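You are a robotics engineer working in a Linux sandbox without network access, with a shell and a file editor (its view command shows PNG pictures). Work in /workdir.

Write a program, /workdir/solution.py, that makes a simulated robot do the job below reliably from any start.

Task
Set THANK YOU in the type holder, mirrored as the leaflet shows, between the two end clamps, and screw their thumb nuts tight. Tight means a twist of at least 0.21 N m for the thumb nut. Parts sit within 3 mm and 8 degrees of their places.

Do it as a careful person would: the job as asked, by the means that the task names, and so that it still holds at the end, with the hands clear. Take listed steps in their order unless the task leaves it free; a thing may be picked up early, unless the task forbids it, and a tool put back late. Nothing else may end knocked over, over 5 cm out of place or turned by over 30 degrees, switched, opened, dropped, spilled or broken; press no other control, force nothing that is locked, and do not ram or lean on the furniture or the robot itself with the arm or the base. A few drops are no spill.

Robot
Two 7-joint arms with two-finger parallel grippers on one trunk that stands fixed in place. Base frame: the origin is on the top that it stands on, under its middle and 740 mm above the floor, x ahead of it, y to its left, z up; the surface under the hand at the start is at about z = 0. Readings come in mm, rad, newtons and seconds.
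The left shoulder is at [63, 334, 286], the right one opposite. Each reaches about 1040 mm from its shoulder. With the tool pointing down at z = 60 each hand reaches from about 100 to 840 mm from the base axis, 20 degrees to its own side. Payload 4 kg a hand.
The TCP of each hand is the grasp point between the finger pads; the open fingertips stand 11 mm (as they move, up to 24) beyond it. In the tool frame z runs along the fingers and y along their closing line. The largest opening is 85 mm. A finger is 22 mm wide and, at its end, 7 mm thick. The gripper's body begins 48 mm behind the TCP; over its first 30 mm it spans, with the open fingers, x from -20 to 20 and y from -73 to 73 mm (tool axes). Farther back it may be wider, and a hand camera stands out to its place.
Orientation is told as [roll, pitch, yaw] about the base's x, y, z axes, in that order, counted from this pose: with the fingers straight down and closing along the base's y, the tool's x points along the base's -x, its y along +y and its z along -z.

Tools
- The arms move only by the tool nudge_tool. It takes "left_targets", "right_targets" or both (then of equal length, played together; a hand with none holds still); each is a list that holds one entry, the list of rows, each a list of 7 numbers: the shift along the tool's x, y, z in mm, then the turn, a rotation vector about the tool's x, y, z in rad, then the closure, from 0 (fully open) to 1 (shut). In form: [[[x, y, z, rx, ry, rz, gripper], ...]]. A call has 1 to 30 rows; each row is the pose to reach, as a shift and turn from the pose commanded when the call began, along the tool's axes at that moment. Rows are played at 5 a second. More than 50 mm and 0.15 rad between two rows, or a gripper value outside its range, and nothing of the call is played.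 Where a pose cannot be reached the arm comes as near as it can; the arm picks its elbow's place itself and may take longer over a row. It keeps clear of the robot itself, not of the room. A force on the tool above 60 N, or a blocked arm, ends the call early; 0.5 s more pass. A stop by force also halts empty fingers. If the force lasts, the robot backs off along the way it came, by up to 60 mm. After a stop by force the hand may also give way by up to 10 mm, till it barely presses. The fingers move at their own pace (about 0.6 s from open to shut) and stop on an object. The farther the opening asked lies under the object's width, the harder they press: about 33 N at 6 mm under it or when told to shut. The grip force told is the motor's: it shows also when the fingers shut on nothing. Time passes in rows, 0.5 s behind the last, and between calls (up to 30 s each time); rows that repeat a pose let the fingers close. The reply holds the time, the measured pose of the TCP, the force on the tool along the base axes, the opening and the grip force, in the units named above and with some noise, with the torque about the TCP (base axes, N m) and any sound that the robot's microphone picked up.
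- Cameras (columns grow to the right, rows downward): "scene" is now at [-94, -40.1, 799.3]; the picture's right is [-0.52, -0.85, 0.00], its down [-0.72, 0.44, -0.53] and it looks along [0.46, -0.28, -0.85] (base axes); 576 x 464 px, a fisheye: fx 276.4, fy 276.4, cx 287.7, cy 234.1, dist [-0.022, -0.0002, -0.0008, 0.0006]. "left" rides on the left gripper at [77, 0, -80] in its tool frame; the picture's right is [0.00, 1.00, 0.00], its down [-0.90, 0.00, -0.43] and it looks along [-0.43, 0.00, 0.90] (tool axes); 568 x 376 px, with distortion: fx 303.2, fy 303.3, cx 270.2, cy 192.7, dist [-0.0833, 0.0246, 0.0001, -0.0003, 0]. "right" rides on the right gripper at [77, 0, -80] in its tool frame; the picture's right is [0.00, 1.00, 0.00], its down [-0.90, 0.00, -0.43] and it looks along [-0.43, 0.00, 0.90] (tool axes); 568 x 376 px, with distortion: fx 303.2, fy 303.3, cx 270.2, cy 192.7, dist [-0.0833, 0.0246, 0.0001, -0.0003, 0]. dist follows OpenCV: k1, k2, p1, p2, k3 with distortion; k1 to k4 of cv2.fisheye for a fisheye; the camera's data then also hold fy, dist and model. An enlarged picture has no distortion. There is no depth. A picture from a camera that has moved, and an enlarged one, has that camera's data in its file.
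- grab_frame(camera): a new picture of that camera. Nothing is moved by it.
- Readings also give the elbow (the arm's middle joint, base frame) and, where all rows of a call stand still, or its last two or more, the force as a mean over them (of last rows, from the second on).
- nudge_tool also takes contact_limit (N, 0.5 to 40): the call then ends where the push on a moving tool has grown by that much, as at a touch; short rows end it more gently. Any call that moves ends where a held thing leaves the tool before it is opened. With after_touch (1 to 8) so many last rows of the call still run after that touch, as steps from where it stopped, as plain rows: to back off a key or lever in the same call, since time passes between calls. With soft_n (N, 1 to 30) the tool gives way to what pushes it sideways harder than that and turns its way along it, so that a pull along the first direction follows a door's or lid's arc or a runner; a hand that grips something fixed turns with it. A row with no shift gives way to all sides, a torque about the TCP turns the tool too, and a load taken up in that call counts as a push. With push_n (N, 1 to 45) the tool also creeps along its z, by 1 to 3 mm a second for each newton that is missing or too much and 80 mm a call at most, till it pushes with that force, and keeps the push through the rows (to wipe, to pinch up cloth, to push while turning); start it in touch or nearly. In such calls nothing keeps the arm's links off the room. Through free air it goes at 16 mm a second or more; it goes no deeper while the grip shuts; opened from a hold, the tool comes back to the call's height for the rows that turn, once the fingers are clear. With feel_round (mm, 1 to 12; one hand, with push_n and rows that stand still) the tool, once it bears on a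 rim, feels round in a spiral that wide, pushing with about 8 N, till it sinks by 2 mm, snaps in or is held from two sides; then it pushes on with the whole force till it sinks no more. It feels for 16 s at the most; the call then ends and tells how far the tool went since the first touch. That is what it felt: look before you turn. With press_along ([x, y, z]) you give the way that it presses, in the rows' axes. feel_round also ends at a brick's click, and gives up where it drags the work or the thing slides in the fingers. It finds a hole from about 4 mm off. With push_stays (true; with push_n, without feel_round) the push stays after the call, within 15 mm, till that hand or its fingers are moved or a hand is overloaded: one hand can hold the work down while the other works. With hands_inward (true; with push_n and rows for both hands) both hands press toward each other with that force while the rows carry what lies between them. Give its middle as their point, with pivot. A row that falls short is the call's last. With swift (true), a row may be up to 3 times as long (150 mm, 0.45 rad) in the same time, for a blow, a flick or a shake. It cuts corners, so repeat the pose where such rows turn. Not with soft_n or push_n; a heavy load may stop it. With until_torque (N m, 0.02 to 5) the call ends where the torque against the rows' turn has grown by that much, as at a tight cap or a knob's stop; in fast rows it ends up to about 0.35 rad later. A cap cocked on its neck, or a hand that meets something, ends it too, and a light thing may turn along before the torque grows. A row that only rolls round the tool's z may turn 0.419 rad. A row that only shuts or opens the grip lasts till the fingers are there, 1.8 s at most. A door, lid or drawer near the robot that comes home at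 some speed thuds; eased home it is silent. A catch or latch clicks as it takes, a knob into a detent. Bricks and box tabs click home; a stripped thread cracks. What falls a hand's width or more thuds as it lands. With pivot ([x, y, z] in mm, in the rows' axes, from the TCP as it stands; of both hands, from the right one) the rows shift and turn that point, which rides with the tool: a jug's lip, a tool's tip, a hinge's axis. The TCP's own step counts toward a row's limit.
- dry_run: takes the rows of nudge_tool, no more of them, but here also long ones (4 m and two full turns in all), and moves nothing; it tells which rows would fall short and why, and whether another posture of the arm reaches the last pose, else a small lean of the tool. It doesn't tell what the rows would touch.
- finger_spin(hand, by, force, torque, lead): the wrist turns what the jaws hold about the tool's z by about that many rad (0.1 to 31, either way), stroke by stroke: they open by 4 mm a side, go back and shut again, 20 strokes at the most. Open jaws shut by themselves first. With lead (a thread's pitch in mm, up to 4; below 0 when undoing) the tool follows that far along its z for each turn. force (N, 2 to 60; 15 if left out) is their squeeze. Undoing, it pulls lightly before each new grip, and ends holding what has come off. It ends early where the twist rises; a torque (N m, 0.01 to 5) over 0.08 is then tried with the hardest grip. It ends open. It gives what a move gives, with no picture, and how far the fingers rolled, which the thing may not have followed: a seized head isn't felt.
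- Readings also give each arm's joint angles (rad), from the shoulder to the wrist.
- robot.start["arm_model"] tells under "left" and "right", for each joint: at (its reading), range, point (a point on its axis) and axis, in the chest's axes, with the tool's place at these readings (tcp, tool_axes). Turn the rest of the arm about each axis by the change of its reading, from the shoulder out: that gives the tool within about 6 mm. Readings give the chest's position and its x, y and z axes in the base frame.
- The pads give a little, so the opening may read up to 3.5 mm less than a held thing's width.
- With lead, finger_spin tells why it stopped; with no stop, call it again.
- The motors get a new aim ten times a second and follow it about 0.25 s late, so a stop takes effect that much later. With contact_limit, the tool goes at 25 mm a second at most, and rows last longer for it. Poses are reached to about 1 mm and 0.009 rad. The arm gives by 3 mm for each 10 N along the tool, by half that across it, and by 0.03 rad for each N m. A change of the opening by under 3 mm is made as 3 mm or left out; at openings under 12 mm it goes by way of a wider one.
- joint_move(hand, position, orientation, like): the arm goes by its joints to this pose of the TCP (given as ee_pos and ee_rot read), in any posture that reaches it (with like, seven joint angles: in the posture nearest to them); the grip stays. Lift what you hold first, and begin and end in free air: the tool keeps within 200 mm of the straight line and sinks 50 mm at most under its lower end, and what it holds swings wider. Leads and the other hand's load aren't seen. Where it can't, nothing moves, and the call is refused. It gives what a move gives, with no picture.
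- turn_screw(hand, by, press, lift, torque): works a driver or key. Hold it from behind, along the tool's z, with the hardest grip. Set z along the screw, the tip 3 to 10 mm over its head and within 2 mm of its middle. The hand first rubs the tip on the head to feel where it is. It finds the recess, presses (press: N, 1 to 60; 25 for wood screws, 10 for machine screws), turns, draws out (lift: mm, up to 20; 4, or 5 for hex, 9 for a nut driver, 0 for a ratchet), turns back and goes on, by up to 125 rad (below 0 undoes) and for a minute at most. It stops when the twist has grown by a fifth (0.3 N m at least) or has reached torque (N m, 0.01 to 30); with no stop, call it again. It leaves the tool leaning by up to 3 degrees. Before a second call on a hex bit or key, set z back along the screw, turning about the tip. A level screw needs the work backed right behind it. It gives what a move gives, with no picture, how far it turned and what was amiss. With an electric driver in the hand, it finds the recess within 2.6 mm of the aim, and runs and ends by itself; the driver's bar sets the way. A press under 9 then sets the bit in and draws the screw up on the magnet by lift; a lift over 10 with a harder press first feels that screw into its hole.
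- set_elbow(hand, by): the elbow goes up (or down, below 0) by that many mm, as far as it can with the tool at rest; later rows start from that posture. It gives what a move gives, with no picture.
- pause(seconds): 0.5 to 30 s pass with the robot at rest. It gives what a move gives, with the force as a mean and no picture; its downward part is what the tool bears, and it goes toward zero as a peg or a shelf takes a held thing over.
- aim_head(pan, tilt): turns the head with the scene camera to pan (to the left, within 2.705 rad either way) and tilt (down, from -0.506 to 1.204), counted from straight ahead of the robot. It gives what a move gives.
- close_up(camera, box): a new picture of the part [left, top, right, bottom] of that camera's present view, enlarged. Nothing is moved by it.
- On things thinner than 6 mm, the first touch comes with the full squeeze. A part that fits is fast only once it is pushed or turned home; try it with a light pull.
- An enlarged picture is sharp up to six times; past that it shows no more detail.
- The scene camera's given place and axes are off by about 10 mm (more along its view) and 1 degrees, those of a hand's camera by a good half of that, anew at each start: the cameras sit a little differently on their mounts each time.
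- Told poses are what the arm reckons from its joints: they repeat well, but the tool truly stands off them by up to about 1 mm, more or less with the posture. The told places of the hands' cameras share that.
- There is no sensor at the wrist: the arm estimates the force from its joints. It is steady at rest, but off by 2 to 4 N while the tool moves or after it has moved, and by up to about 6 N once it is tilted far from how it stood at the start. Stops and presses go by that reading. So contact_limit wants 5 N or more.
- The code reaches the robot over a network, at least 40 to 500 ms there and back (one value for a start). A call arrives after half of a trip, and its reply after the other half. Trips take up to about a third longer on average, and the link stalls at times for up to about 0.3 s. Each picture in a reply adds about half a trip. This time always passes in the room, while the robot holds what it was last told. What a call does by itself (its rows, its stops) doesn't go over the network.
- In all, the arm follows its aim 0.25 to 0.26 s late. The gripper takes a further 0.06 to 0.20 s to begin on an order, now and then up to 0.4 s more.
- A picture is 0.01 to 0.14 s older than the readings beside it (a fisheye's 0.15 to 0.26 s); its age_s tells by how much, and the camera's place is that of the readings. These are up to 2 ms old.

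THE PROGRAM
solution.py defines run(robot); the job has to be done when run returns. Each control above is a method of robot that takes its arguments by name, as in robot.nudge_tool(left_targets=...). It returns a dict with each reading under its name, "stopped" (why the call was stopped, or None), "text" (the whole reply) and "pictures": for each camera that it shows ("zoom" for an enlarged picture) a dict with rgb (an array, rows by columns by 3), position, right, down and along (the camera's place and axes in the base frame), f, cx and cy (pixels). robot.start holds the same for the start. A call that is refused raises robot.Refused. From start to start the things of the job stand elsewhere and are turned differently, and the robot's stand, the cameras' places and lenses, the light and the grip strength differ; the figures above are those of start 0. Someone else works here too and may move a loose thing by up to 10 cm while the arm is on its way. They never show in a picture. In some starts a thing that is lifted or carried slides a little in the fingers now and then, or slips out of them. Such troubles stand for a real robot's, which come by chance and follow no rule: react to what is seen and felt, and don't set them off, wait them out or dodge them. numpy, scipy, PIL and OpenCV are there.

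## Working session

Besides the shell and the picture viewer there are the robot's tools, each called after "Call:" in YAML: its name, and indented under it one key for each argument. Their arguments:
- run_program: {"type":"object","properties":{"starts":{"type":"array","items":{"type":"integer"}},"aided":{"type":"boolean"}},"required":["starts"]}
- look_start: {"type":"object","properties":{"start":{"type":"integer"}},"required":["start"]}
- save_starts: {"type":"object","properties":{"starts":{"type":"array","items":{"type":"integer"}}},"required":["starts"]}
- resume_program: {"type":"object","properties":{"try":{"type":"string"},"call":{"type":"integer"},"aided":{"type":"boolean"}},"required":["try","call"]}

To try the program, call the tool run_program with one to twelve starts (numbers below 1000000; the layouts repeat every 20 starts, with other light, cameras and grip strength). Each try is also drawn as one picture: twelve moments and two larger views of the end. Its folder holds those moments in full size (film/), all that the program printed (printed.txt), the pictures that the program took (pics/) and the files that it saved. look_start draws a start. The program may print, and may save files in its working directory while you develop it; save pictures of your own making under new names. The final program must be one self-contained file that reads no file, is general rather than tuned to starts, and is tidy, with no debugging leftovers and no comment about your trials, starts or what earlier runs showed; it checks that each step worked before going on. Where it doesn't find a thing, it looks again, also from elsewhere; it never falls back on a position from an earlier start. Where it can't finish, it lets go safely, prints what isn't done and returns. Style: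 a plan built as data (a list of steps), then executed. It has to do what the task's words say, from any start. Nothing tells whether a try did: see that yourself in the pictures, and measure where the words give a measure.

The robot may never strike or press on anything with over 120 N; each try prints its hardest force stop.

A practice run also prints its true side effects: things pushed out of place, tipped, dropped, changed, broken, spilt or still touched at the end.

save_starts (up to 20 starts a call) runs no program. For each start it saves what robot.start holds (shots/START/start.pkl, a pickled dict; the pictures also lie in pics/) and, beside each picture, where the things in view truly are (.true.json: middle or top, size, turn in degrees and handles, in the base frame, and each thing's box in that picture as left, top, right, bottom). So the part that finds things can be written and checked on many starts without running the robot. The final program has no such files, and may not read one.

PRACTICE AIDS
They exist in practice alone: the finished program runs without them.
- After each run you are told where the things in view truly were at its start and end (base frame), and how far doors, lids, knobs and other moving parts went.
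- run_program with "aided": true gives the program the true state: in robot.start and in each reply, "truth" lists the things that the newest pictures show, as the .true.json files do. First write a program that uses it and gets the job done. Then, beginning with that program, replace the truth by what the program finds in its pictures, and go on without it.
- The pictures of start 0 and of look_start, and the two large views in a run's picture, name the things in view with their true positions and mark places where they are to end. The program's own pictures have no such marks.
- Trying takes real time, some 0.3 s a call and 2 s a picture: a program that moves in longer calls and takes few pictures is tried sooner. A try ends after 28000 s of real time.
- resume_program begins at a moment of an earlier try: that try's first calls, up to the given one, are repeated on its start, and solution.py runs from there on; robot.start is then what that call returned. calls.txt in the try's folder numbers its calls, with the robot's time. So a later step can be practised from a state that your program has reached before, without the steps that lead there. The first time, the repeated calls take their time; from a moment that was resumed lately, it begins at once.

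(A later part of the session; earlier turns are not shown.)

Call:
run_program:
  starts: [0,2,5,8,16,19]

```text
start 0: the program ran to its end; ended at 438 s after 312 calls; force stops 0; side effects: none; picture: runs/017_start0/film.png
truly, at the start (base frame, mm): letter t block middle [427.0, -95.0, 14.0], turned -58.0 degrees; letter h block middle [298.0, -328.0, 14.0], turned -151.0 degrees; letter a block middle [525.0, -255.0, 14.0], turned -43.0 degrees; letter n block middle [388.0, -63.0, 14.0], turned -153.0 degrees; letter k block middle [476.0, -165.0, 14.0], turned 167.0 degrees; heart block middle [133.0, -184.0, 14.0], turned -84.0 degrees; letter y block middle [378.0, -347.0, 14.0], turned 139.0 degrees; letter o block middle [253.0, 26.0, 14.0], turned 22.0 degrees; letter u block middle [634.0, -362.0, 14.0], turned 137.0 degrees; heart block middle [92.0, -43.0, 14.0], turned -113.0 degrees; end clamp middle [59.0, 102.0, 5.0], turned 118.0 degrees; end clamp middle [582.0, -515.0, 5.0], turned 55.0 degrees; thumb nut middle [164.0, 72.0, 7.0], turned 103.0 degrees; thumb nut middle [774.0, -341.0, 7.0], turned 119.0 degrees; leaflet middle [496.0, 35.0, 133.0], turned -45.0 degrees
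truly, at the end (base frame, mm): letter t block middle [426.0, -210.0, 26.0], turned -45.0 degrees; letter h block middle [408.0, -192.0, 26.0], turned 135.0 degrees; letter a block middle [390.0, -174.0, 26.0], turned -46.0 degrees; letter n block middle [373.0, -157.0, 26.0], turned 134.0 degrees; letter k block middle [356.0, -140.0, 26.0], turned -46.0 degrees; heart block middle [317.0, -181.0, 26.0], turned -45.0 degrees; letter y block middle [368.0, -233.0, 26.0], turned -45.0 degrees; letter o block middle [351.0, -215.0, 26.0], turned -45.0 degrees; letter u block middle [334.0, -198.0, 26.0], turned -45.0 degrees; heart block middle [385.0, -250.0, 26.0], turned -45.0 degrees; end clamp middle [308.0, -131.0, 17.0], turned 135.0 degrees; end clamp middle [435.0, -259.0, 17.0], turned -44.0 degrees; thumb nut middle [300.0, -124.0, 36.0], turned 122.0 degrees; thumb nut middle [441.0, -266.0, 36.0], turned 131.0 degrees; leaflet middle [496.0, 35.0, 133.0], turned -45.0 degrees
8 q [-0.3   0.96 -0.38  1.38  0.19  0.75  0.94] 0.9 
[295 t417 r741] nudge r 2  [650.3, -343.9, 91.2] [-0.003, 0.204, -2.162] F [0.7, 0.1, 0.4] w 38.8 q [-0.34  0.85 -0.41  1.37  0.17  0.87  0.95] 1.0 
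[295 t417 r742] plan screw the nut at x 100, y 0: right final pick [ 660.7  -329.41   26.9     4.13    0.  ] put [ 441.46 -265.92   48.97    4.08    0.  ] cpu 0.2
[297 t419 r743] nudge r 2  [661.3, -329.3, 91.6] [-0.002, -0.002, -2.156] F [-0.2, -1.5, -0.4] w 38.8 q [-0.14  0.91 -0.29  1.18  0.26  1.09  0.82] 1.2 
[298 t419 r745] notice nut[662, -327, -45] | nut unseen 222 cpu 0.7
[298 t419 r745] fit share 1.00 n 72 d [ 0.08 -1.32 -0.01  0.01  0.   -0.  ] at [ 661.23 -328.26   -0.12   -0.78] cpu 0.0
[299 t424 r751] nudge r 18 {'contact_limit': 14} [661.3, -328.5, 26.0] [-0.002, -0.001, -2.199] F [-0.6, 0.5, 0.0] w 38.8 q [-0.13  1.   -0.26  1.22  0.27  0.96  0.77] 5.3 
[300 t425 r752] nudge r 1  [661.2, -328.6, 26.9] [-0.002, -0.001, -2.199] F [-1.2, 0.0, -0.7] w 28.8 q [-0.13  1.   -0.26  1.22  0.27  0.96  0.77] 1.4 
[301 t426 r754] nudge r 2  [660.8, -328.4, 91.8] [-0.004, -0.001, -2.199] F [-1.5, -1.0, -1.5] w 28.8 q [-0.13  0.91 -0.28  1.18  0.25  1.09  0.78] 1.5 
[303 t429 r758] nudge l 8  [335.2, 97.6, 329.8] [0.002, -0.002, 3.054] F [0.7, 1.3, 1.9] w 38.4 q [ 0.74  0.12  0.06  1.65 -0.01  1.37 -0.6 ] 3.9 
[305 t431 r762] nudge r 6  [440.9, -266.5, 92.4] [0.003, 0.0, -2.197] F [-1.2, -0.7, -2.4] w 28.8 q [-0.05  0.52 -0.29  2.    0.25  0.65  0.54] 3.1 
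[306 t431 r763] fit share 0.97 n 72 d [-0.1  -0.12 -1.05  0.51  0.14  0.  ] at [ 440.82 -266.59   64.34   -0.63] cpu 0.0
[307 t434 r766] nudge r 10 {'contact_limit': 14} [441.2, -265.6, 56.8] [0.0, -0.01, -2.198] F [-3.2, -0.3, 3.3] w 28.8 q [-0.01  0.6  -0.25  2.03  0.28  0.56  0.5 ] 3.3 
[307 t434 r766] lower ((0, 17.5), (0, 6.5)) -> 6.8 part [-0.49 -0.3   6.79 -0.08  0.12  0.03] cpu 0.0
[308 t435 r768] nudge r 1  [441.1, -265.6, 56.7] [0.0, -0.01, -2.198] F [-1.1, -1.9, 0.6] w 38.8 q [-0.01  0.6  -0.25  2.03  0.28  0.56  0.5 ] 1.4 
[309 t436 r769] nudge r 1  [442.1, -266.1, 91.5] [0.003, -0.008, -2.197] F [0.9, -0.6, -2.4] w 38.8 q [-0.04  0.53 -0.29  2.    0.25  0.66  0.53] 0.7 
[310 t436 r770] fit share 0.97 n 72 d [-0.37  0.54 -0.04  0.05 -0.    0.  ] at [ 441.47 -265.26   29.42   -0.63] cpu 0.1
Done: screw the nut at x 100, y 0.
[312 t438 r772] nudge r 8  [499.8, -466.2, 330.6] [-0.002, 0.005, -2.674] F [-1.7, 0.0, 0.0] w 38.8 q [-0.42  0.37 -0.17  1.33  0.06  1.44  0.72] 1.9 
[312 t438 r772] end

start 2: the program ran to its end; ended at 720 s after 302 calls; force stops 0; side effects: none; picture: runs/017_start2/film.png
truly, at the start (base frame, mm): letter t block middle [178.0, -289.0, 14.0], turned -98.0 degrees; letter h block middle [423.0, -158.0, 14.0], turned -21.0 degrees; letter a block middle [195.0, -233.0, 14.0], turned -44.0 degrees; letter n block middle [172.0, -52.0, 14.0], turned -134.0 degrees; letter k block middle [114.0, -251.0, 14.0], turned -172.0 degrees; heart block middle [87.0, -24.0, 14.0], turned -57.0 degrees; letter y block middle [417.0, -296.0, 14.0], turned 150.0 degrees; letter o block middle [497.0, 82.0, 14.0], turned -78.0 degrees; letter u block middle [330.0, -494.0, 14.0], turned 137.0 degrees; heart block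 middle [427.0, 108.0, 14.0], turned 33.0 degrees; end clamp middle [239.0, 266.0, 5.0], turned 54.0 degrees; end clamp middle [237.0, -493.0, 5.0], turned -53.0 degrees; thumb nut middle [363.0, 99.0, 7.0], turned 157.0 degrees; thumb nut middle [518.0, -484.0, 7.0], turned -109.0 degrees; leaflet middle [566.0, -181.0, 133.0], turned -90.0 degrees
truly, at the end (base frame, mm): letter t block middle [178.0, -289.0, 14.0], turned -98.0 degrees; letter a block middle [195.0, -233.0, 14.0], turned -44.0 degrees; letter n block middle [172.0, -52.0, 14.0], turned -134.0 degrees; letter k block middle [114.0, -251.0, 14.0], turned -172.0 degrees; heart block middle [87.0, -24.0, 14.0], turned -57.0 degrees; letter y block middle [417.0, -296.0, 14.0], turned 150.0 degrees; letter o block middle [497.0, 82.0, 14.0], turned -78.0 degrees; letter u block middle [330.0, -494.0, 14.0], turned 137.0 degrees; heart block middle [427.0, 108.0, 14.0], turned 33.0 degrees; end clamp middle [325.0, -61.0, 17.0], turned 90.0 degrees; end clamp middle [331.0, -243.0, 22.0], turned -137.0 degrees; thumb nut middle [363.0, 99.0, 7.0], turned 157.0 degrees; thumb nut middle [518.0, -484.0, 7.0], turned -109.0 degrees
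62 r973] nudge r 1  [518.6, -353.1, 330.4] [0.002, 0.0, -2.956] F [0.2, -1.8, -0.3] w 36.0 q [ 0.47  0.42  0.83  1.36 -0.3   1.49  0.52] 2.0 
[281 t666 r978] nudge l 10  [34.3, -195.7, 330.0] [0.002, 0.002, -2.091] F [0.4, -0.9, -0.4] w 85.2 q [ 1.38  0.57 -0.47  1.06  0.25  1.56 -2.84] 4.1 
[282 t666 r981] notice A[194, -233, -45] T[177, -288, -99] K[115, -252, -171] | A H K N O T U Y heart heart nut nut unseen 22 cpu 1.8
[284 t674 r988] nudge l 17  [413.5, 258.4, 329.5] [0.002, -0.007, -1.843] F [-0.4, 0.1, 0.2] w 85.2 q [ 0.06  0.13 -0.15  1.65  0.01  1.36 -1.51] 4.5 
[286 t679 r994] nudge r 15  [143.2, 49.5, 330.5] [0.0, 0.002, -3.14] F [0.2, -0.3, -0.3] w 36.0 q [ 1.82  0.2   0.59  1.58 -0.11  1.39 -1.22] 4.3 
[287 t679 r997] notice heart[87, -24, -63] A[195, -232, -45] N[173, -52, 45] | A H K N O T U Y heart heart nut nut unseen 20 cpu 1.9
[289 t685 r1002] nudge l 6  [615.4, 152.9, 330.3] [0.0, 0.0, -1.049] F [0.2, -0.2, -0.3] w 85.2 q [ 0.3   0.7  -0.03  0.77  0.02  1.67 -2.41] 2.5 
[290 t685 r1006] notice heart[428, 107, 36] O[499, 82, -72] nut[367, 100, -90] | A H K N O T U Y heart heart nut nut unseen 18 cpu 3.1
[292 t695 r1016] nudge r 15  [519.0, -352.0, 330.1] [0.0, -0.003, 1.742] F [0.2, -1.2, -1.1] w 36.0 q [ 0.59  0.48  1.06  1.36 -0.42  1.53 -0.96] 5.7 
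[293 t698 r1019] set_e r 0 {'by': 300} [519.2, -352.0, 330.1] [0.0, -0.003, 1.742] F [1.3, -0.5, -0.6] w 36.0 q [ 0.08  0.36  0.2   1.35 -0.07  1.45 -1.28] 2.7 ['right hand out of reach, approached as far as the arm can: row 1']
[295 t703 r1024] nudge l 15  [143.7, -48.8, 330.8] [0.0, 0.0, -3.142] F [0.8, -0.6, -0.2] w 85.2 q [ 0.84  0.25 -0.65  1.55  0.15  1.4  -1.51] 4.1 
[296 t703 r1027] notice heart[88, -23, -63] K[115, -251, -171] N[173, -53, 45] A[196, -232, -45] T[179, -287, -99] | A H K N O T U Y heart heart nut nut unseen 9 cpu 1.4
[298 t710 r1032] nudge r 8  [415.8, -54.0, 329.4] [0.0, -0.002, 1.043] F [-0.5, -0.7, -0.5] w 36.0 q [ 0.78  0.33  0.18  1.38 -0.06  1.43 -2.7 ] 2.6 
[299 t710 r1037] notice O[497, 81, -81] nut[365, 96, -90] H[423, -159, -18] | A H K N O T U Y heart heart nut nut unseen 5 cpu 3.4
[301 t718 r1046] nudge r 15  [516.4, -635.0, 219.6] [0.005, -0.003, 0.522] F [-0.3, -0.1, -1.4] w 36.0 q [-0.35  0.66  0.45  1.25 -0.29  1.3  -1.82] 4.5 
[302 t718 r1050] notice nut[517, -489, -90] U[332, -498, 135] | A H K N O T U Y heart heart nut nut unseen 2 cpu 2.0
Setback: no clamp is to be found.
[302 t718 r1050] SEARCH clamp
[302 t718 r1050] ABORTED
[302 t718 r1050] end

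start 5: the program ran to its end; ended at 134 s after 72 calls; force stops 0; side effects: none; picture: runs/017_start5/film.png
truly, at the start (base frame, mm): letter t block middle [308.0, -265.0, 14.0], turned -82.0 degrees; letter h block middle [703.0, 309.0, 14.0], turned 53.0 degrees; letter a block middle [289.0, -55.0, 14.0], turned -20.0 degrees; letter n block middle [540.0, 201.0, 14.0], turned 40.0 degrees; letter k block middle [170.0, 85.0, 14.0], turned 61.0 degrees; heart block middle [479.0, 145.0, 14.0], turned -74.0 degrees; letter y block middle [11.0, 171.0, 14.0], turned -144.0 degrees; letter o block middle [572.0, 248.0, 14.0], turned 54.0 degrees; letter u block middle [321.0, 1.0, 14.0], turned 28.0 degrees; heart block middle [393.0, 332.0, 14.0], turned -26.0 degrees; end clamp middle [502.0, 438.0, 5.0], turned 127.0 degrees; end clamp middle [92.0, -95.0, 5.0], turned -108.0 degrees; thumb nut middle [688.0, 398.0, 7.0], turned 155.0 degrees; thumb nut middle [184.0, -40.0, 7.0], turned 169.0 degrees; leaflet middle [525.0, -30.0, 133.0], turned -135.0 degrees
truly, at the end (base frame, mm): letter t block middle [308.0, -265.0, 14.0], turned -82.0 degrees; letter h block middle [703.0, 309.0, 14.0], turned 53.0 degrees; letter a block middle [289.0, -55.0, 14.0], turned -20.0 degrees; letter n block middle [540.0, 201.0, 14.0], turned 40.0 degrees; letter k block middle [170.0, 85.0, 14.0], turned 61.0 degrees; heart block middle [479.0, 145.0, 14.0], turned -74.0 degrees; letter y block middle [11.0, 171.0, 14.0], turned -144.0 degrees; letter o block middle [572.0, 248.0, 14.0], turned 54.0 degrees; letter u block middle [321.0, 1.0, 14.0], turned 28.0 degrees; heart block middle [393.0, 332.0, 14.0], turned -26.0 degrees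; end clamp middle [502.0, 438.0, 5.0], turned 127.0 degrees; end clamp middle [399.0, 223.0, 17.0], turned 45.0 degrees; thumb nut middle [184.0, -40.0, 7.0], turned 169.0 degrees; leaflet middle [525.0, -30.0, 133.0], turned -135.0 degrees
.7 
[65 t123 r252] nudge l 20  [406.8, 229.9, 92.3] [0.003, 0.0, -2.356] F [1.8, -1.3, -0.4] w 26.0 q [ 0.49  0.46  0.28  2.1  -0.22  0.6  -0.84] 8.2 
[66 t123 r254] fit share 0.69 n 89 d [-1.73 -0.64 -0.55 -0.08 -0.79  0.26] at [406.09 228.17  65.62   0.79] cpu 0.0
[67 t127 r259] nudge l 15 {'contact_limit': 14} [407.9, 231.8, 38.9] [0.002, -0.007, -2.358] F [-0.1, -2.1, 3.1] w 26.0 q [ 0.41  0.59  0.21  2.14 -0.29  0.44 -0.76] 5.0 
[67 t127 r259] lower ((0, 27.5), (0, -1.0)) -> 0.1 part [ 0.28 -0.42  0.12 -0.15 -0.32  0.05] cpu 0.0
[68 t129 r260] nudge l 1  [407.9, 231.9, 38.9] [0.004, -0.009, -2.358] F [1.1, -2.2, -0.5] w 36.9 q [ 0.41  0.59  0.2   2.14 -0.29  0.44 -0.76] 1.9 
[69 t130 r262] nudge l 2  [407.9, 232.5, 91.4] [0.002, -0.014, -2.359] F [2.2, -1.7, -1.3] w 36.9 q [ 0.46  0.47  0.27  2.1  -0.23  0.61 -0.81] 1.0 
[70 t130 r263] fit share 0.73 n 101 d [ 0.97 -0.48 -0.04  0.03 -0.06 -0.03] at [407.56 230.39  12.08   0.79] cpu 0.1
Done: hang the clamp at x -100, y 0.
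[70 t130 r264] plan hang the clamp at x 100, y 0: NONE cpu 0.3
Setback: there is no way to take the clamp.
[70 t130 r264] plan hang the clamp at x 100, y 0: NONE cpu 0.2
Setback: there is no way to take the clamp.
[70 t130 r264] plan hang the clamp at x 100, y 0: NONE cpu 0.2
Setback: there is no way to take the clamp.
[70 t130 r264] plan hang the clamp at x 100, y 0: NONE cpu 0.2
Setback: there is no way to take the clamp.
[70 t130 r265] plan hang the clamp at x 100, y 0: NONE cpu 0.2
Setback: there is no way to take the clamp.
[70 t130 r265] plan hang the clamp at x 100, y 0: NONE cpu 0.2
Setback: there is no way to take the clamp.
[70 t130 r265] plan hang the clamp at x 100, y 0: NONE cpu 0.2
Setback: there is no way to take the clamp.
[70 t130 r265] plan hang the clamp at x 100, y 0: NONE cpu 0.2
Setback: there is no way to take the clamp.
[72 t134 r269] nudge l 8  [404.2, 436.4, 329.5] [0.0, 0.002, -1.794] F [0.5, -1.1, -0.8] w 36.9 q [ 0.2   0.13  0.58  1.67 -0.07  1.37 -0.96] 1.9 
Not done: hang the clamp at x 100, y 0.
Not done: set the K at x -49, y 28.
Not done: set the N at x -25, y 28.
Not done: set the A at x -0, y 28.
Not done: set the H at x 24, y 28.
Not done: set the T at x 48, y 28.
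Not done: set the heart at x -49, y -28.
Not done: set the U at x -25, y -28.
Not done: set the O at x -0, y -28.
Not done: set the Y at x 24, y -28.
Not done: set the heart at x 48, y -28.
Not done: screw the nut at x -100, y 0.
Not done: screw the nut at x 100, y 0.
[72 t134 r269] end

start 8: the program ran to its end; ended at 559 s after 281 calls; force stops 0; side effects: none; picture: runs/017_start8/film.png
truly, at the start (base frame, mm): letter t block middle [539.0, -185.0, 14.0], turned 21.0 degrees; letter h block middle [111.0, 25.0, 14.0], turned -154.0 degrees; letter a block middle [184.0, -216.0, 14.0], turned 74.0 degrees; letter n block middle [111.0, -67.0, 14.0], turned 133.0 degrees; letter k block middle [269.0, -383.0, 14.0], turned -23.0 degrees; heart block middle [216.0, 153.0, 14.0], turned 8.0 degrees; letter y block middle [624.0, -385.0, 14.0], turned 123.0 degrees; letter o block middle [83.0, -156.0, 14.0], turned -11.0 degrees; letter u block middle [516.0, -240.0, 14.0], turned 15.0 degrees; heart block middle [271.0, 62.0, 14.0], turned 117.0 degrees; end clamp middle [-40.0, 102.0, 5.0], turned 120.0 degrees; end clamp middle [490.0, -364.0, 5.0], turned -9.0 degrees; thumb nut middle [-1.0, 249.0, 7.0], turned -99.0 degrees; thumb nut middle [450.0, -227.0, 7.0], turned 41.0 degrees; leaflet middle [454.0, 101.0, 133.0], turned -45.0 degrees
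truly, at the end (base frame, mm): letter t block middle [539.0, -185.0, 14.0], turned 21.0 degrees; letter h block middle [111.0, 25.0, 14.0], turned -154.0 degrees; letter a block middle [284.0, -68.0, 26.0], turned -45.0 degrees; letter n block middle [266.0, -51.0, 26.0], turned 134.0 degrees; letter k block middle [250.0, -34.0, 26.0], turned -45.0 degrees; heart block middle [216.0, 153.0, 14.0], turned 8.0 degrees; letter y block middle [624.0, -385.0, 14.0], turned 123.0 degrees; letter o block middle [83.0, -156.0, 14.0], turned -11.0 degrees; letter u block middle [516.0, -240.0, 14.0], turned 15.0 degrees; end clamp middle [328.0, -152.0, 17.0], turned -45.0 degrees; end clamp middle [201.0, -25.0, 17.0], turned 135.0 degrees; thumb nut middle [-1.0, 249.0, 7.0], turned -99.0 degrees; thumb nut middle [450.0, -227.0, 7.0], turned 41.0 degrees; leaflet middle [454.0, 101.0, 133.0], turned -45.0 degrees
1 cpu 1.5
[262 t490 r930] notice T[540, -185, 18] Y[625, -387, 126] U[516, -240, 18] nut[448, -228, -45] | O T U Y heart heart nut nut unseen 81 cpu 2.4
[264 t518 r960] nudge l 15  [87.9, 22.0, 221.0] [0.0, 0.0, 1.569] F [-0.4, -0.1, -0.9] w 41.9 q [ 0.84  0.17 -0.71  2.02  0.13  0.99 -0.05] 4.2 
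[265 t518 r965] notice heart[270, 61, 117] heart[216, 151, 9] H[110, 24, 27] | H O T U Y heart heart nut nut unseen 68 cpu 3.0
[265 t518 r965] plan set the H at x 24, y 28: left final pick [109.87  23.77  36.87   3.61   0.  ] put [301.   -86.2   48.82   2.36  -0.  ] cpu 0.3
[267 t525 r972] nudge l 15  [109.8, 24.1, 92.4] [-0.002, -0.002, -2.67] F [-0.1, 0.8, 1.0] w 41.9 q [ 1.21  0.4  -0.24  2.24  0.18  0.52 -2.07] 3.2 
[268 t525 r974] notice  | T U Y heart heart nut nut unseen 68 cpu 1.1
[268 t525 r974] SEARCH H
[275 t525 r986] notice O[78, -156, -9] nut[-7, 253, -45] | O T U Y heart heart nut nut unseen 83 cpu 2.1
[275 t525 r989] notice nut[-7, 252, -45] | O T U Y heart heart nut nut unseen 83 cpu 2.5
[275 t525 r991] notice O[78, -156, -9] | O T U Y heart heart nut nut unseen 81 cpu 2.3
[275 t525 r994] notice U[516, -241, 18] T[540, -185, 18] nut[449, -227, -45] | O T U Y heart heart nut nut unseen 81 cpu 2.9
[275 t525 r995] notice Y[626, -387, 126] U[515, -241, 9] nut[448, -227, -45] | O T U Y heart heart nut nut unseen 81 cpu 1.5
[275 t525 r998] notice T[540, -185, 18] Y[625, -387, 126] U[516, -240, 18] nut[448, -228, -45] | O T U Y heart heart nut nut unseen 81 cpu 2.4
[277 t551 r1026] nudge l 15  [87.7, 21.6, 220.2] [-0.001, -0.002, 1.571] F [0.2, -0.8, 0.3] w 41.9 q [ 0.83  0.17 -0.74  2.02  0.14  0.99 -0.07] 3.5 
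[278 t551 r1030] notice heart[270, 61, 117] heart[216, 151, 9] H[111, 25, 27] | H O T U Y heart heart nut nut unseen 68 cpu 2.7
[278 t551 r1030] plan set the H at x 24, y 28: left final pick [110.94  24.83  36.87   3.61   0.  ] put [301.   -86.2   48.82   2.36  -0.  ] cpu 0.3
[280 t558 r1037] nudge l 15  [110.4, 24.5, 91.3] [-0.002, -0.002, -2.665] F [-1.0, 0.7, 0.3] w 41.9 q [ 1.2   0.4  -0.25  2.25  0.19  0.52 -2.08] 4.5 
[281 t558 r1039] notice  | T U Y heart heart nut nut unseen 68 cpu 1.0
Not done: set the H at x 24, y 28.
Not done: set the T at x 48, y 28.
Not done: set the heart at x -49, y -28.
Not done: set the U at x -25, y -28.
Not done: set the O at x -0, y -28.
Not done: set the Y at x 24, y -28.
Not done: set the heart at x 48, y -28.
Not done: screw the nut at x -100, y 0.
Not done: screw the nut at x 100, y 0.
[281 t558 r1045] end

start 16: the program ran to its end; ended at 136 s after 72 calls; force stops 0; side effects: none; picture: runs/017_start16/film.png
truly, at the start (base frame, mm): letter t block middle [411.0, -201.0, 14.0], turned -33.0 degrees; letter h block middle [107.0, 128.0, 14.0], turned -172.0 degrees; letter a block middle [302.0, -379.0, 14.0], turned 89.0 degrees; letter n block middle [282.0, -50.0, 14.0], turned -154.0 degrees; letter k block middle [240.0, -474.0, 14.0], turned -4.0 degrees; heart block middle [161.0, -240.0, 14.0], turned 76.0 degrees; letter y block middle [331.0, -204.0, 14.0], turned 109.0 degrees; letter o block middle [-64.0, -66.0, 14.0], turned -68.0 degrees; letter u block middle [344.0, -76.0, 14.0], turned 22.0 degrees; heart block middle [277.0, 12.0, 14.0], turned -47.0 degrees; end clamp middle [-51.0, 151.0, 5.0], turned -119.0 degrees; end clamp middle [531.0, -348.0, 5.0], turned -45.0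 degrees; thumb nut middle [37.0, 232.0, 7.0], turned 97.0 degrees; thumb nut middle [583.0, -267.0, 7.0], turned 137.0 degrees; leaflet middle [399.0, 88.0, 133.0], turned -46.0 degrees
truly, at the end (base frame, mm): letter t block middle [411.0, -201.0, 14.0], turned -33.0 degrees; letter h block middle [107.0, 128.0, 14.0], turned -172.0 degrees; letter a block middle [302.0, -379.0, 14.0], turned 89.0 degrees; letter n block middle [282.0, -50.0, 14.0], turned -154.0 degrees; letter k block middle [240.0, -474.0, 14.0], turned -4.0 degrees; heart block middle [161.0, -240.0, 14.0], turned 76.0 degrees; letter y block middle [331.0, -204.0, 14.0], turned 109.0 degrees; letter o block middle [-64.0, -66.0, 14.0], turned -68.0 degrees; letter u block middle [344.0, -76.0, 14.0], turned 22.0 degrees; heart block middle [277.0, 12.0, 14.0], turned -47.0 degrees; end clamp middle [130.0, -26.0, 17.0], turned 135.0 degrees; end clamp middle [531.0, -348.0, 5.0], turned -45.0 degrees; thumb nut middle [37.0, 232.0, 7.0], turned 97.0 degrees; thumb nut middle [583.0, -267.0, 7.0], turned 137.0 degrees; leaflet middle [399.0, 88.0, 133.0], turned -46.0 degrees
  1.79] 2.0 
[65 t129 r317] nudge l 20  [113.9, -33.9, 140.9] [0.004, -0.017, 2.094] F [1.7, -0.6, 2.5] w 26.0 q [ 1.58  0.38  0.22  2.   -0.13  0.79 -0.24] 8.7 
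[67 t130 r321] nudge l 2  [123.5, -17.6, 92.2] [-0.001, 0.004, 2.354] F [1.5, -1.8, 1.3] w 26.0 q [ 1.58  0.45  0.26  2.13 -0.2   0.58 -0.4 ] 2.3 
[68 t130 r322] fit share 0.97 n 119 d [-1.4   0.2   0.02  0.25 -0.82  0.01] at [124.44 -18.78  66.1    2.35] cpu 0.0
[69 t134 r328] nudge l 15 {'contact_limit': 14} [122.0, -17.1, 37.7] [0.0, 0.014, 2.354] F [1.1, 0.6, 1.6] w 26.0 q [ 1.54  0.58  0.19  2.18 -0.26  0.39 -0.36] 6.2 
[69 t134 r328] lower ((0, 27.5), (0, -1.0)) -> -0.4 part [ 0.48  0.32 -0.39  0.36 -0.01 -0.11] cpu 0.0
[70 t135 r329] nudge l 1  [122.0, -17.0, 37.0] [0.0, 0.014, 2.354] F [0.3, -1.1, 0.7] w 36.3 q [ 1.54  0.58  0.19  2.18 -0.26  0.39 -0.36] 1.0 
[71 t136 r330] nudge l 2  [121.6, -16.8, 92.1] [0.001, 0.015, 2.354] F [2.0, -0.9, -0.8] w 36.3 q [ 1.62  0.44  0.29  2.14 -0.22  0.57 -0.38] 0.9 
[72 t136 r331] fit share 0.88 n 119 d [ 0.12  0.05 -0.01  0.01  0.02  0.05] at [123.55 -18.55  12.     2.36] cpu 0.0
Done: hang the clamp at x -100, y 0.
[72 t136 r331] plan hang the clamp at x 100, y 0: NONE cpu 0.1
Setback: there is no way to take the clamp.
[72 t136 r331] plan hang the clamp at x 100, y 0: NONE cpu 0.1
Setback: there is no way to take the clamp.
[72 t136 r331] plan hang the clamp at x 100, y 0: NONE cpu 0.1
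Setback: there is no way to take the clamp.
[72 t136 r331] plan hang the clamp at x 100, y 0: NONE cpu 0.1
Setback: there is no way to take the clamp.
[72 t136 r331] plan hang the clamp at x 100, y 0: NONE cpu 0.1
Setback: there is no way to take the clamp.
[72 t136 r331] plan hang the clamp at x 100, y 0: NONE cpu 0.1
Setback: there is no way to take the clamp.
[72 t136 r331] plan hang the clamp at x 100, y 0: NONE cpu 0.1
Setback: there is no way to take the clamp.
[72 t136 r331] plan hang the clamp at x 100, y 0: NONE cpu 0.1
Setback: there is no way to take the clamp.
Not done: hang the clamp at x 100, y 0.
Not done: set the K at x -49, y 28.
Not done: set the N at x -25, y 28.
Not done: set the A at x -0, y 28.
Not done: set the H at x 24, y 28.
Not done: set the T at x 48, y 28.
Not done: set the heart at x -49, y -28.
Not done: set the U at x -25, y -28.
Not done: set the O at x -0, y -28.
Not done: set the Y at x 24, y -28.
Not done: set the heart at x 48, y -28.
Not done: screw the nut at x -100, y 0.
Not done: screw the nut at x 100, y 0.
[72 t136 r338] end

start 19: the program ran to its end; ended at 800 s after 423 calls; force stops 0; side effects: none; picture: runs/017_start19/film.png
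truly, at the start (base frame, mm): letter h block middle [387.0, -308.0, 14.0], turned 114.0 degrees; letter a block middle [189.0, -277.0, 14.0], turned 112.0 degrees; letter n block middle [166.0, -206.0, 14.0], turned 95.0 degrees; letter k block middle [337.0, -453.0, 14.0], turned -52.0 degrees; heart block middle [477.0, 71.0, 14.0], turned -130.0 degrees; letter y block middle [278.0, -391.0, 14.0], turned 70.0 degrees; letter o block middle [390.0, -95.0, 14.0], turned -144.0 degrees; letter u block middle [470.0, -541.0, 14.0], turned -109.0 degrees; heart block middle [270.0, -22.0, 14.0], turned 75.0 degrees; end clamp middle [139.0, 174.0, 5.0], turned 110.0 degrees; end clamp middle [299.0, -615.0, 5.0], turned -157.0 degrees; thumb nut middle [245.0, 51.0, 7.0], turned 127.0 degrees; thumb nut middle [428.0, -609.0, 7.0], turned -29.0 degrees; leaflet middle [543.0, -200.0, 133.0], turned -90.0 degrees
truly, at the end (base frame, mm): letter t block middle [302.0, -248.0, 26.0], turned -90.0 degrees; letter h block middle [302.0, -223.0, 26.0], turned 90.0 degrees; letter a block middle [303.0, -199.0, 26.0], turned -90.0 degrees; letter n block middle [302.0, -175.0, 26.0], turned 90.0 degrees; letter k block middle [302.0, -151.0, 26.0], turned -90.0 degrees; heart block middle [246.0, -249.0, 26.0], turned -90.0 degrees; letter y block middle [246.0, -224.0, 26.0], turned -90.0 degrees; letter o block middle [245.0, -200.0, 26.0], turned -90.0 degrees; letter u block middle [245.0, -175.0, 26.0], turned -90.0 degrees; heart block middle [246.0, -151.0, 26.0], turned -90.0 degrees; end clamp middle [274.0, -110.0, 17.0], turned 90.0 degrees; end clamp middle [274.0, -290.0, 17.0], turned -90.0 degrees; thumb nut middle [274.0, -100.0, 36.0], turned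 147.0 degrees; thumb nut middle [274.0, -300.0, 36.0], turned 60.0 degrees; leaflet middle [543.0, -200.0, 133.0], turned -90.0 degrees
 [0.8, -0.6, 1.6] w 38.4 q [ 1.15  0.61  0.29  1.79 -0.25  0.77 -1.84] 1.6 
[404 t766 r1182] plan screw the nut at x 100, y 0: left final pick [324.38  40.31  27.29   3.6   -0.  ] put [ 273.06 -300.47   48.88    3.61    0.  ] cpu 0.3
[406 t770 r1188] nudge r 12  [519.9, -353.1, 330.5] [-0.002, -0.005, 1.593] F [0.2, 0.8, -1.4] w 38.4 q [ 0.31  0.38  0.56  1.35 -0.2   1.46 -1.31] 4.0 
[408 t774 r1192] nudge l 8  [324.2, 41.0, 92.8] [0.002, 0.002, -2.677] F [0.9, 0.5, 1.2] w 38.4 q [ 1.02  0.51  0.27  2.   -0.21  0.65 -1.08] 3.5 
[409 t774 r1194] notice nut[326, 41, -90] | nut unseen 103 cpu 0.8
[409 t774 r1194] fit share 0.92 n 72 d [ 0.76 -0.75 -0.    0.    0.    0.  ] at [325.38  39.82   0.29  -1.57] cpu 0.0
[410 t779 r1199] nudge l 17 {'contact_limit': 14} [325.6, 40.5, 27.4] [-0.002, 0.002, -2.67] F [0.6, -0.2, 1.5] w 38.4 q [ 0.97  0.66  0.2   2.04 -0.27  0.47 -1.04] 5.4 
[411 t782 r1203] nudge l 1  [325.7, 40.5, 27.8] [0.0, 0.002, -2.67] F [0.9, -0.2, 1.7] w 28.5 q [ 0.97  0.66  0.2   2.04 -0.27  0.47 -1.03] 3.1 
[412 t783 r1206] nudge l 2  [325.2, 40.2, 92.6] [0.0, 0.002, -2.67] F [0.2, -0.1, 0.2] w 28.5 q [ 1.02  0.51  0.27  2.   -0.21  0.65 -1.09] 3.0 
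[414 t786 r1211] nudge r 6  [367.2, -518.4, 330.0] [0.0, -0.004, 1.093] F [-0.8, 0.5, 0.4] w 38.4 q [ 0.09  0.14  0.75  1.67 -0.1   1.37 -1.37] 3.8 
[416 t789 r1219] nudge l 9  [272.3, -300.3, 92.2] [-0.002, 0.003, -2.67] F [1.6, 0.3, 2.0] w 28.5 q [ 1.34  1.06  0.28  0.83 -0.25  1.29 -1.6 ] 6.5 
[417 t789 r1221] fit share 0.96 n 72 d [-0.79 -0.38 -0.98 -0.29  0.42 -0.  ] at [ 271.48 -300.33   64.21   -0.31] cpu 0.0
[418 t792 r1227] nudge l 10 {'contact_limit': 14} [273.6, -300.0, 57.2] [-0.002, 0.003, -2.67] F [1.7, 0.8, 2.6] w 28.5 q [ 1.34  1.09  0.27  0.86 -0.25  1.22 -1.59] 6.2 
[418 t792 r1227] lower ((0, 17.5), (0, 6.5)) -> 7.3 part [-0.39  0.31  7.33 -0.15  0.34  0.03] cpu 0.0
[419 t794 r1229] nudge l 1  [273.4, -299.9, 56.1] [0.002, 0.007, -2.67] F [1.9, -0.6, 0.8] w 38.4 q [ 1.34  1.09  0.27  0.87 -0.25  1.21 -1.6 ] 1.9 
[420 t795 r1230] nudge l 1  [273.5, -299.9, 91.9] [0.002, 0.007, -2.669] F [0.9, 0.0, 0.4] w 38.4 q [ 1.34  1.05  0.28  0.83 -0.24  1.28 -1.61] 1.2 
[421 t795 r1231] fit share 0.94 n 72 d [-0.07  0.17  0.    0.01 -0.01  0.  ] at [ 273.04 -300.26   29.37   -0.31] cpu 0.0
Done: screw the nut at x 100, y 0.
[423 t800 r1236] nudge l 12  [336.1, 97.4, 329.9] [-0.004, 0.002, -2.34] F [-0.2, -0.2, 0.9] w 38.4 q [ 1.09  0.13  0.45  1.66 -0.05  1.37 -1.43] 4.0 
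[423 t800 r1236] end
```

```bash
cd /workdir; cat > brief.sh <<'E'
#!/bin/sh
# brief.sh RUNDIR : setbacks etc.
f=$1/log.txt; [ -f $f ] || f=$1/printed.txt
grep -E "Setback|SEARCH|RELOC|dry |stopped|NONE|Traceback|Error|ABORT|joint|feel_round|Not done|Nothing|left out" $f | grep -v "torque asked" | cut -c1-${2:-170} | uniq
E
chmod +x brief.sh; for s in 0 19; do echo == $s; ./brief.sh runs/017_start$s; done; echo == 2; sed -n '/Done: hang the clamp at x -100/,/SEARCH/p' runs/017_start2/printed.txt | cut -c1-300
```

```text
== 0
[97 t155 r294] nudge r 14 {'contact_limit': 14} [358.3, -141.6, 56.6] [0.003, -0.009, -0.789] F [-0.5, -0.3, -1.0] w 31.9 q [ 0.27  0.58 -0.4   2.15  0.48  0.5   1.31] 4.
[241 t337 r627] plan set the heart at x 48, y -28: left RELOC pick [ 89.49 -43.77  39.04   2.67  -0.2 ] put [156.41 -76.19  38.78   3.08  -0.2 ] cpu 0.5
[283 t396 r714] plan screw the nut at x 100, y 0: right RELOC pick [ 768.07 -343.61   28.59    3.93    0.2 ] put [ 658.13 -333.31   28.61    4.13    0.2 ] cpu 0.6
== 19
[78 t160 r259] plan hang the clamp at x 100, y 0: right RELOC pick [ 294.49 -616.91   21.95    2.04   -0.  ] put [152.23 -12.67  23.01   2.29  -0.  ] cpu 0.9
[100 t211 r328] nudge l 7  [226.5, -211.4, 91.7] [-0.007, 0.009, -1.843] F [0.5, 0.1, 0.9] w 0.0 q [ 1.42  0.82  0.27  1.34 -0.23  1.02 -2.4 ] 3.3 ['stopped in row 5 (lef
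Setback: the left arm was stopped on its way: stopped in row 5 (left hand): the held thing left the tool; the commanded pose is now the measured one.
[101 t213 r331] SEARCH clamp
[159 t320 r519] plan set the A at x -0, y 28: left RELOC pick [ 187.13 -272.53   38.47    1.88    0.2 ] put [ 142.16 -195.89   38.58    1.77    0.2 ] cpu 0.4
[200 t394 r636] nudge r 14 {'contact_limit': 14} [302.0, -225.8, 48.0] [0.0, 0.0, 1.566] F [-0.5, -0.3, 1.6] w 31.9 q [ 0.65  0.47  0.32  2.44 -0.53  0.28 -1.43] 5.6 ["st
[205 t398 r645] plan set the T at x 48, y 28: right RELOC pick [ 237.1  -500.61   38.14    2.83   -0.2 ] put [ 328.59 -501.18   38.02    2.82   -0.2 ] cpu 0.5
[227 t442 r698] nudge r 14 {'contact_limit': 14} [302.3, -247.7, 48.5] [-0.002, 0.002, 1.573] F [-0.1, 0.4, 2.2] w 31.9 q [ 0.41  0.45  0.1   2.46 -0.19  0.23 -1.69] 5.8 
[251 t479 r752] plan set the U at x -25, y -28: right RELOC pick [ 471.18 -546.76   36.04    1.26   -0.  ] put [384.42 100.27  37.09   1.77  -0.  ] cpu 1.0
[298 t568 r875] plan set the Y at x 24, y -28: left RELOC pick [ 280.17 -388.29   38.25    1.26    0.2 ] put [ 146.55 -197.36   38.58    0.72    0.2 ] cpu 0.6
[331 t627 r965] plan set the heart at x 48, y -28: left RELOC pick [478.37  73.24  38.8    0.94   0.2 ] put [386.62 102.58  38.87   0.72   0.2 ] cpu 0.7
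[372 t697 r1066] plan screw the nut at x 100, y 0: right RELOC pick [ 429.65 -608.23   26.21    0.79   -0.  ] put [144.36 -19.62  27.44   2.03  -0.  ] cpu 2.8
[382 t718 r1096] nudge r 18  [431.1, -463.1, 115.9] [-0.005, 0.047, 0.942] F [-1.2, 1.6, 0.6] w 0.0 q [ 0.15  0.52  0.64  1.97 -0.37  0.78 -1.5 ] 2.4 ['stopped in row 4 (
Setback: the right arm was stopped on its way: stopped in row 4 (right hand): the held thing left the tool; the commanded pose is now the measured one.
[383 t719 r1098] SEARCH nut
[390 t719 r1126] plan screw the nut at x 100, y 0: right RELOC pick [ 438.17 -539.23   26.3     0.79   -0.  ] put [324.38  40.31  27.29   2.03  -0.  ] cpu 2.7
== 2
Done: hang the clamp at x -100, y 0.
[88 t193 r299] SEARCH clamp
```

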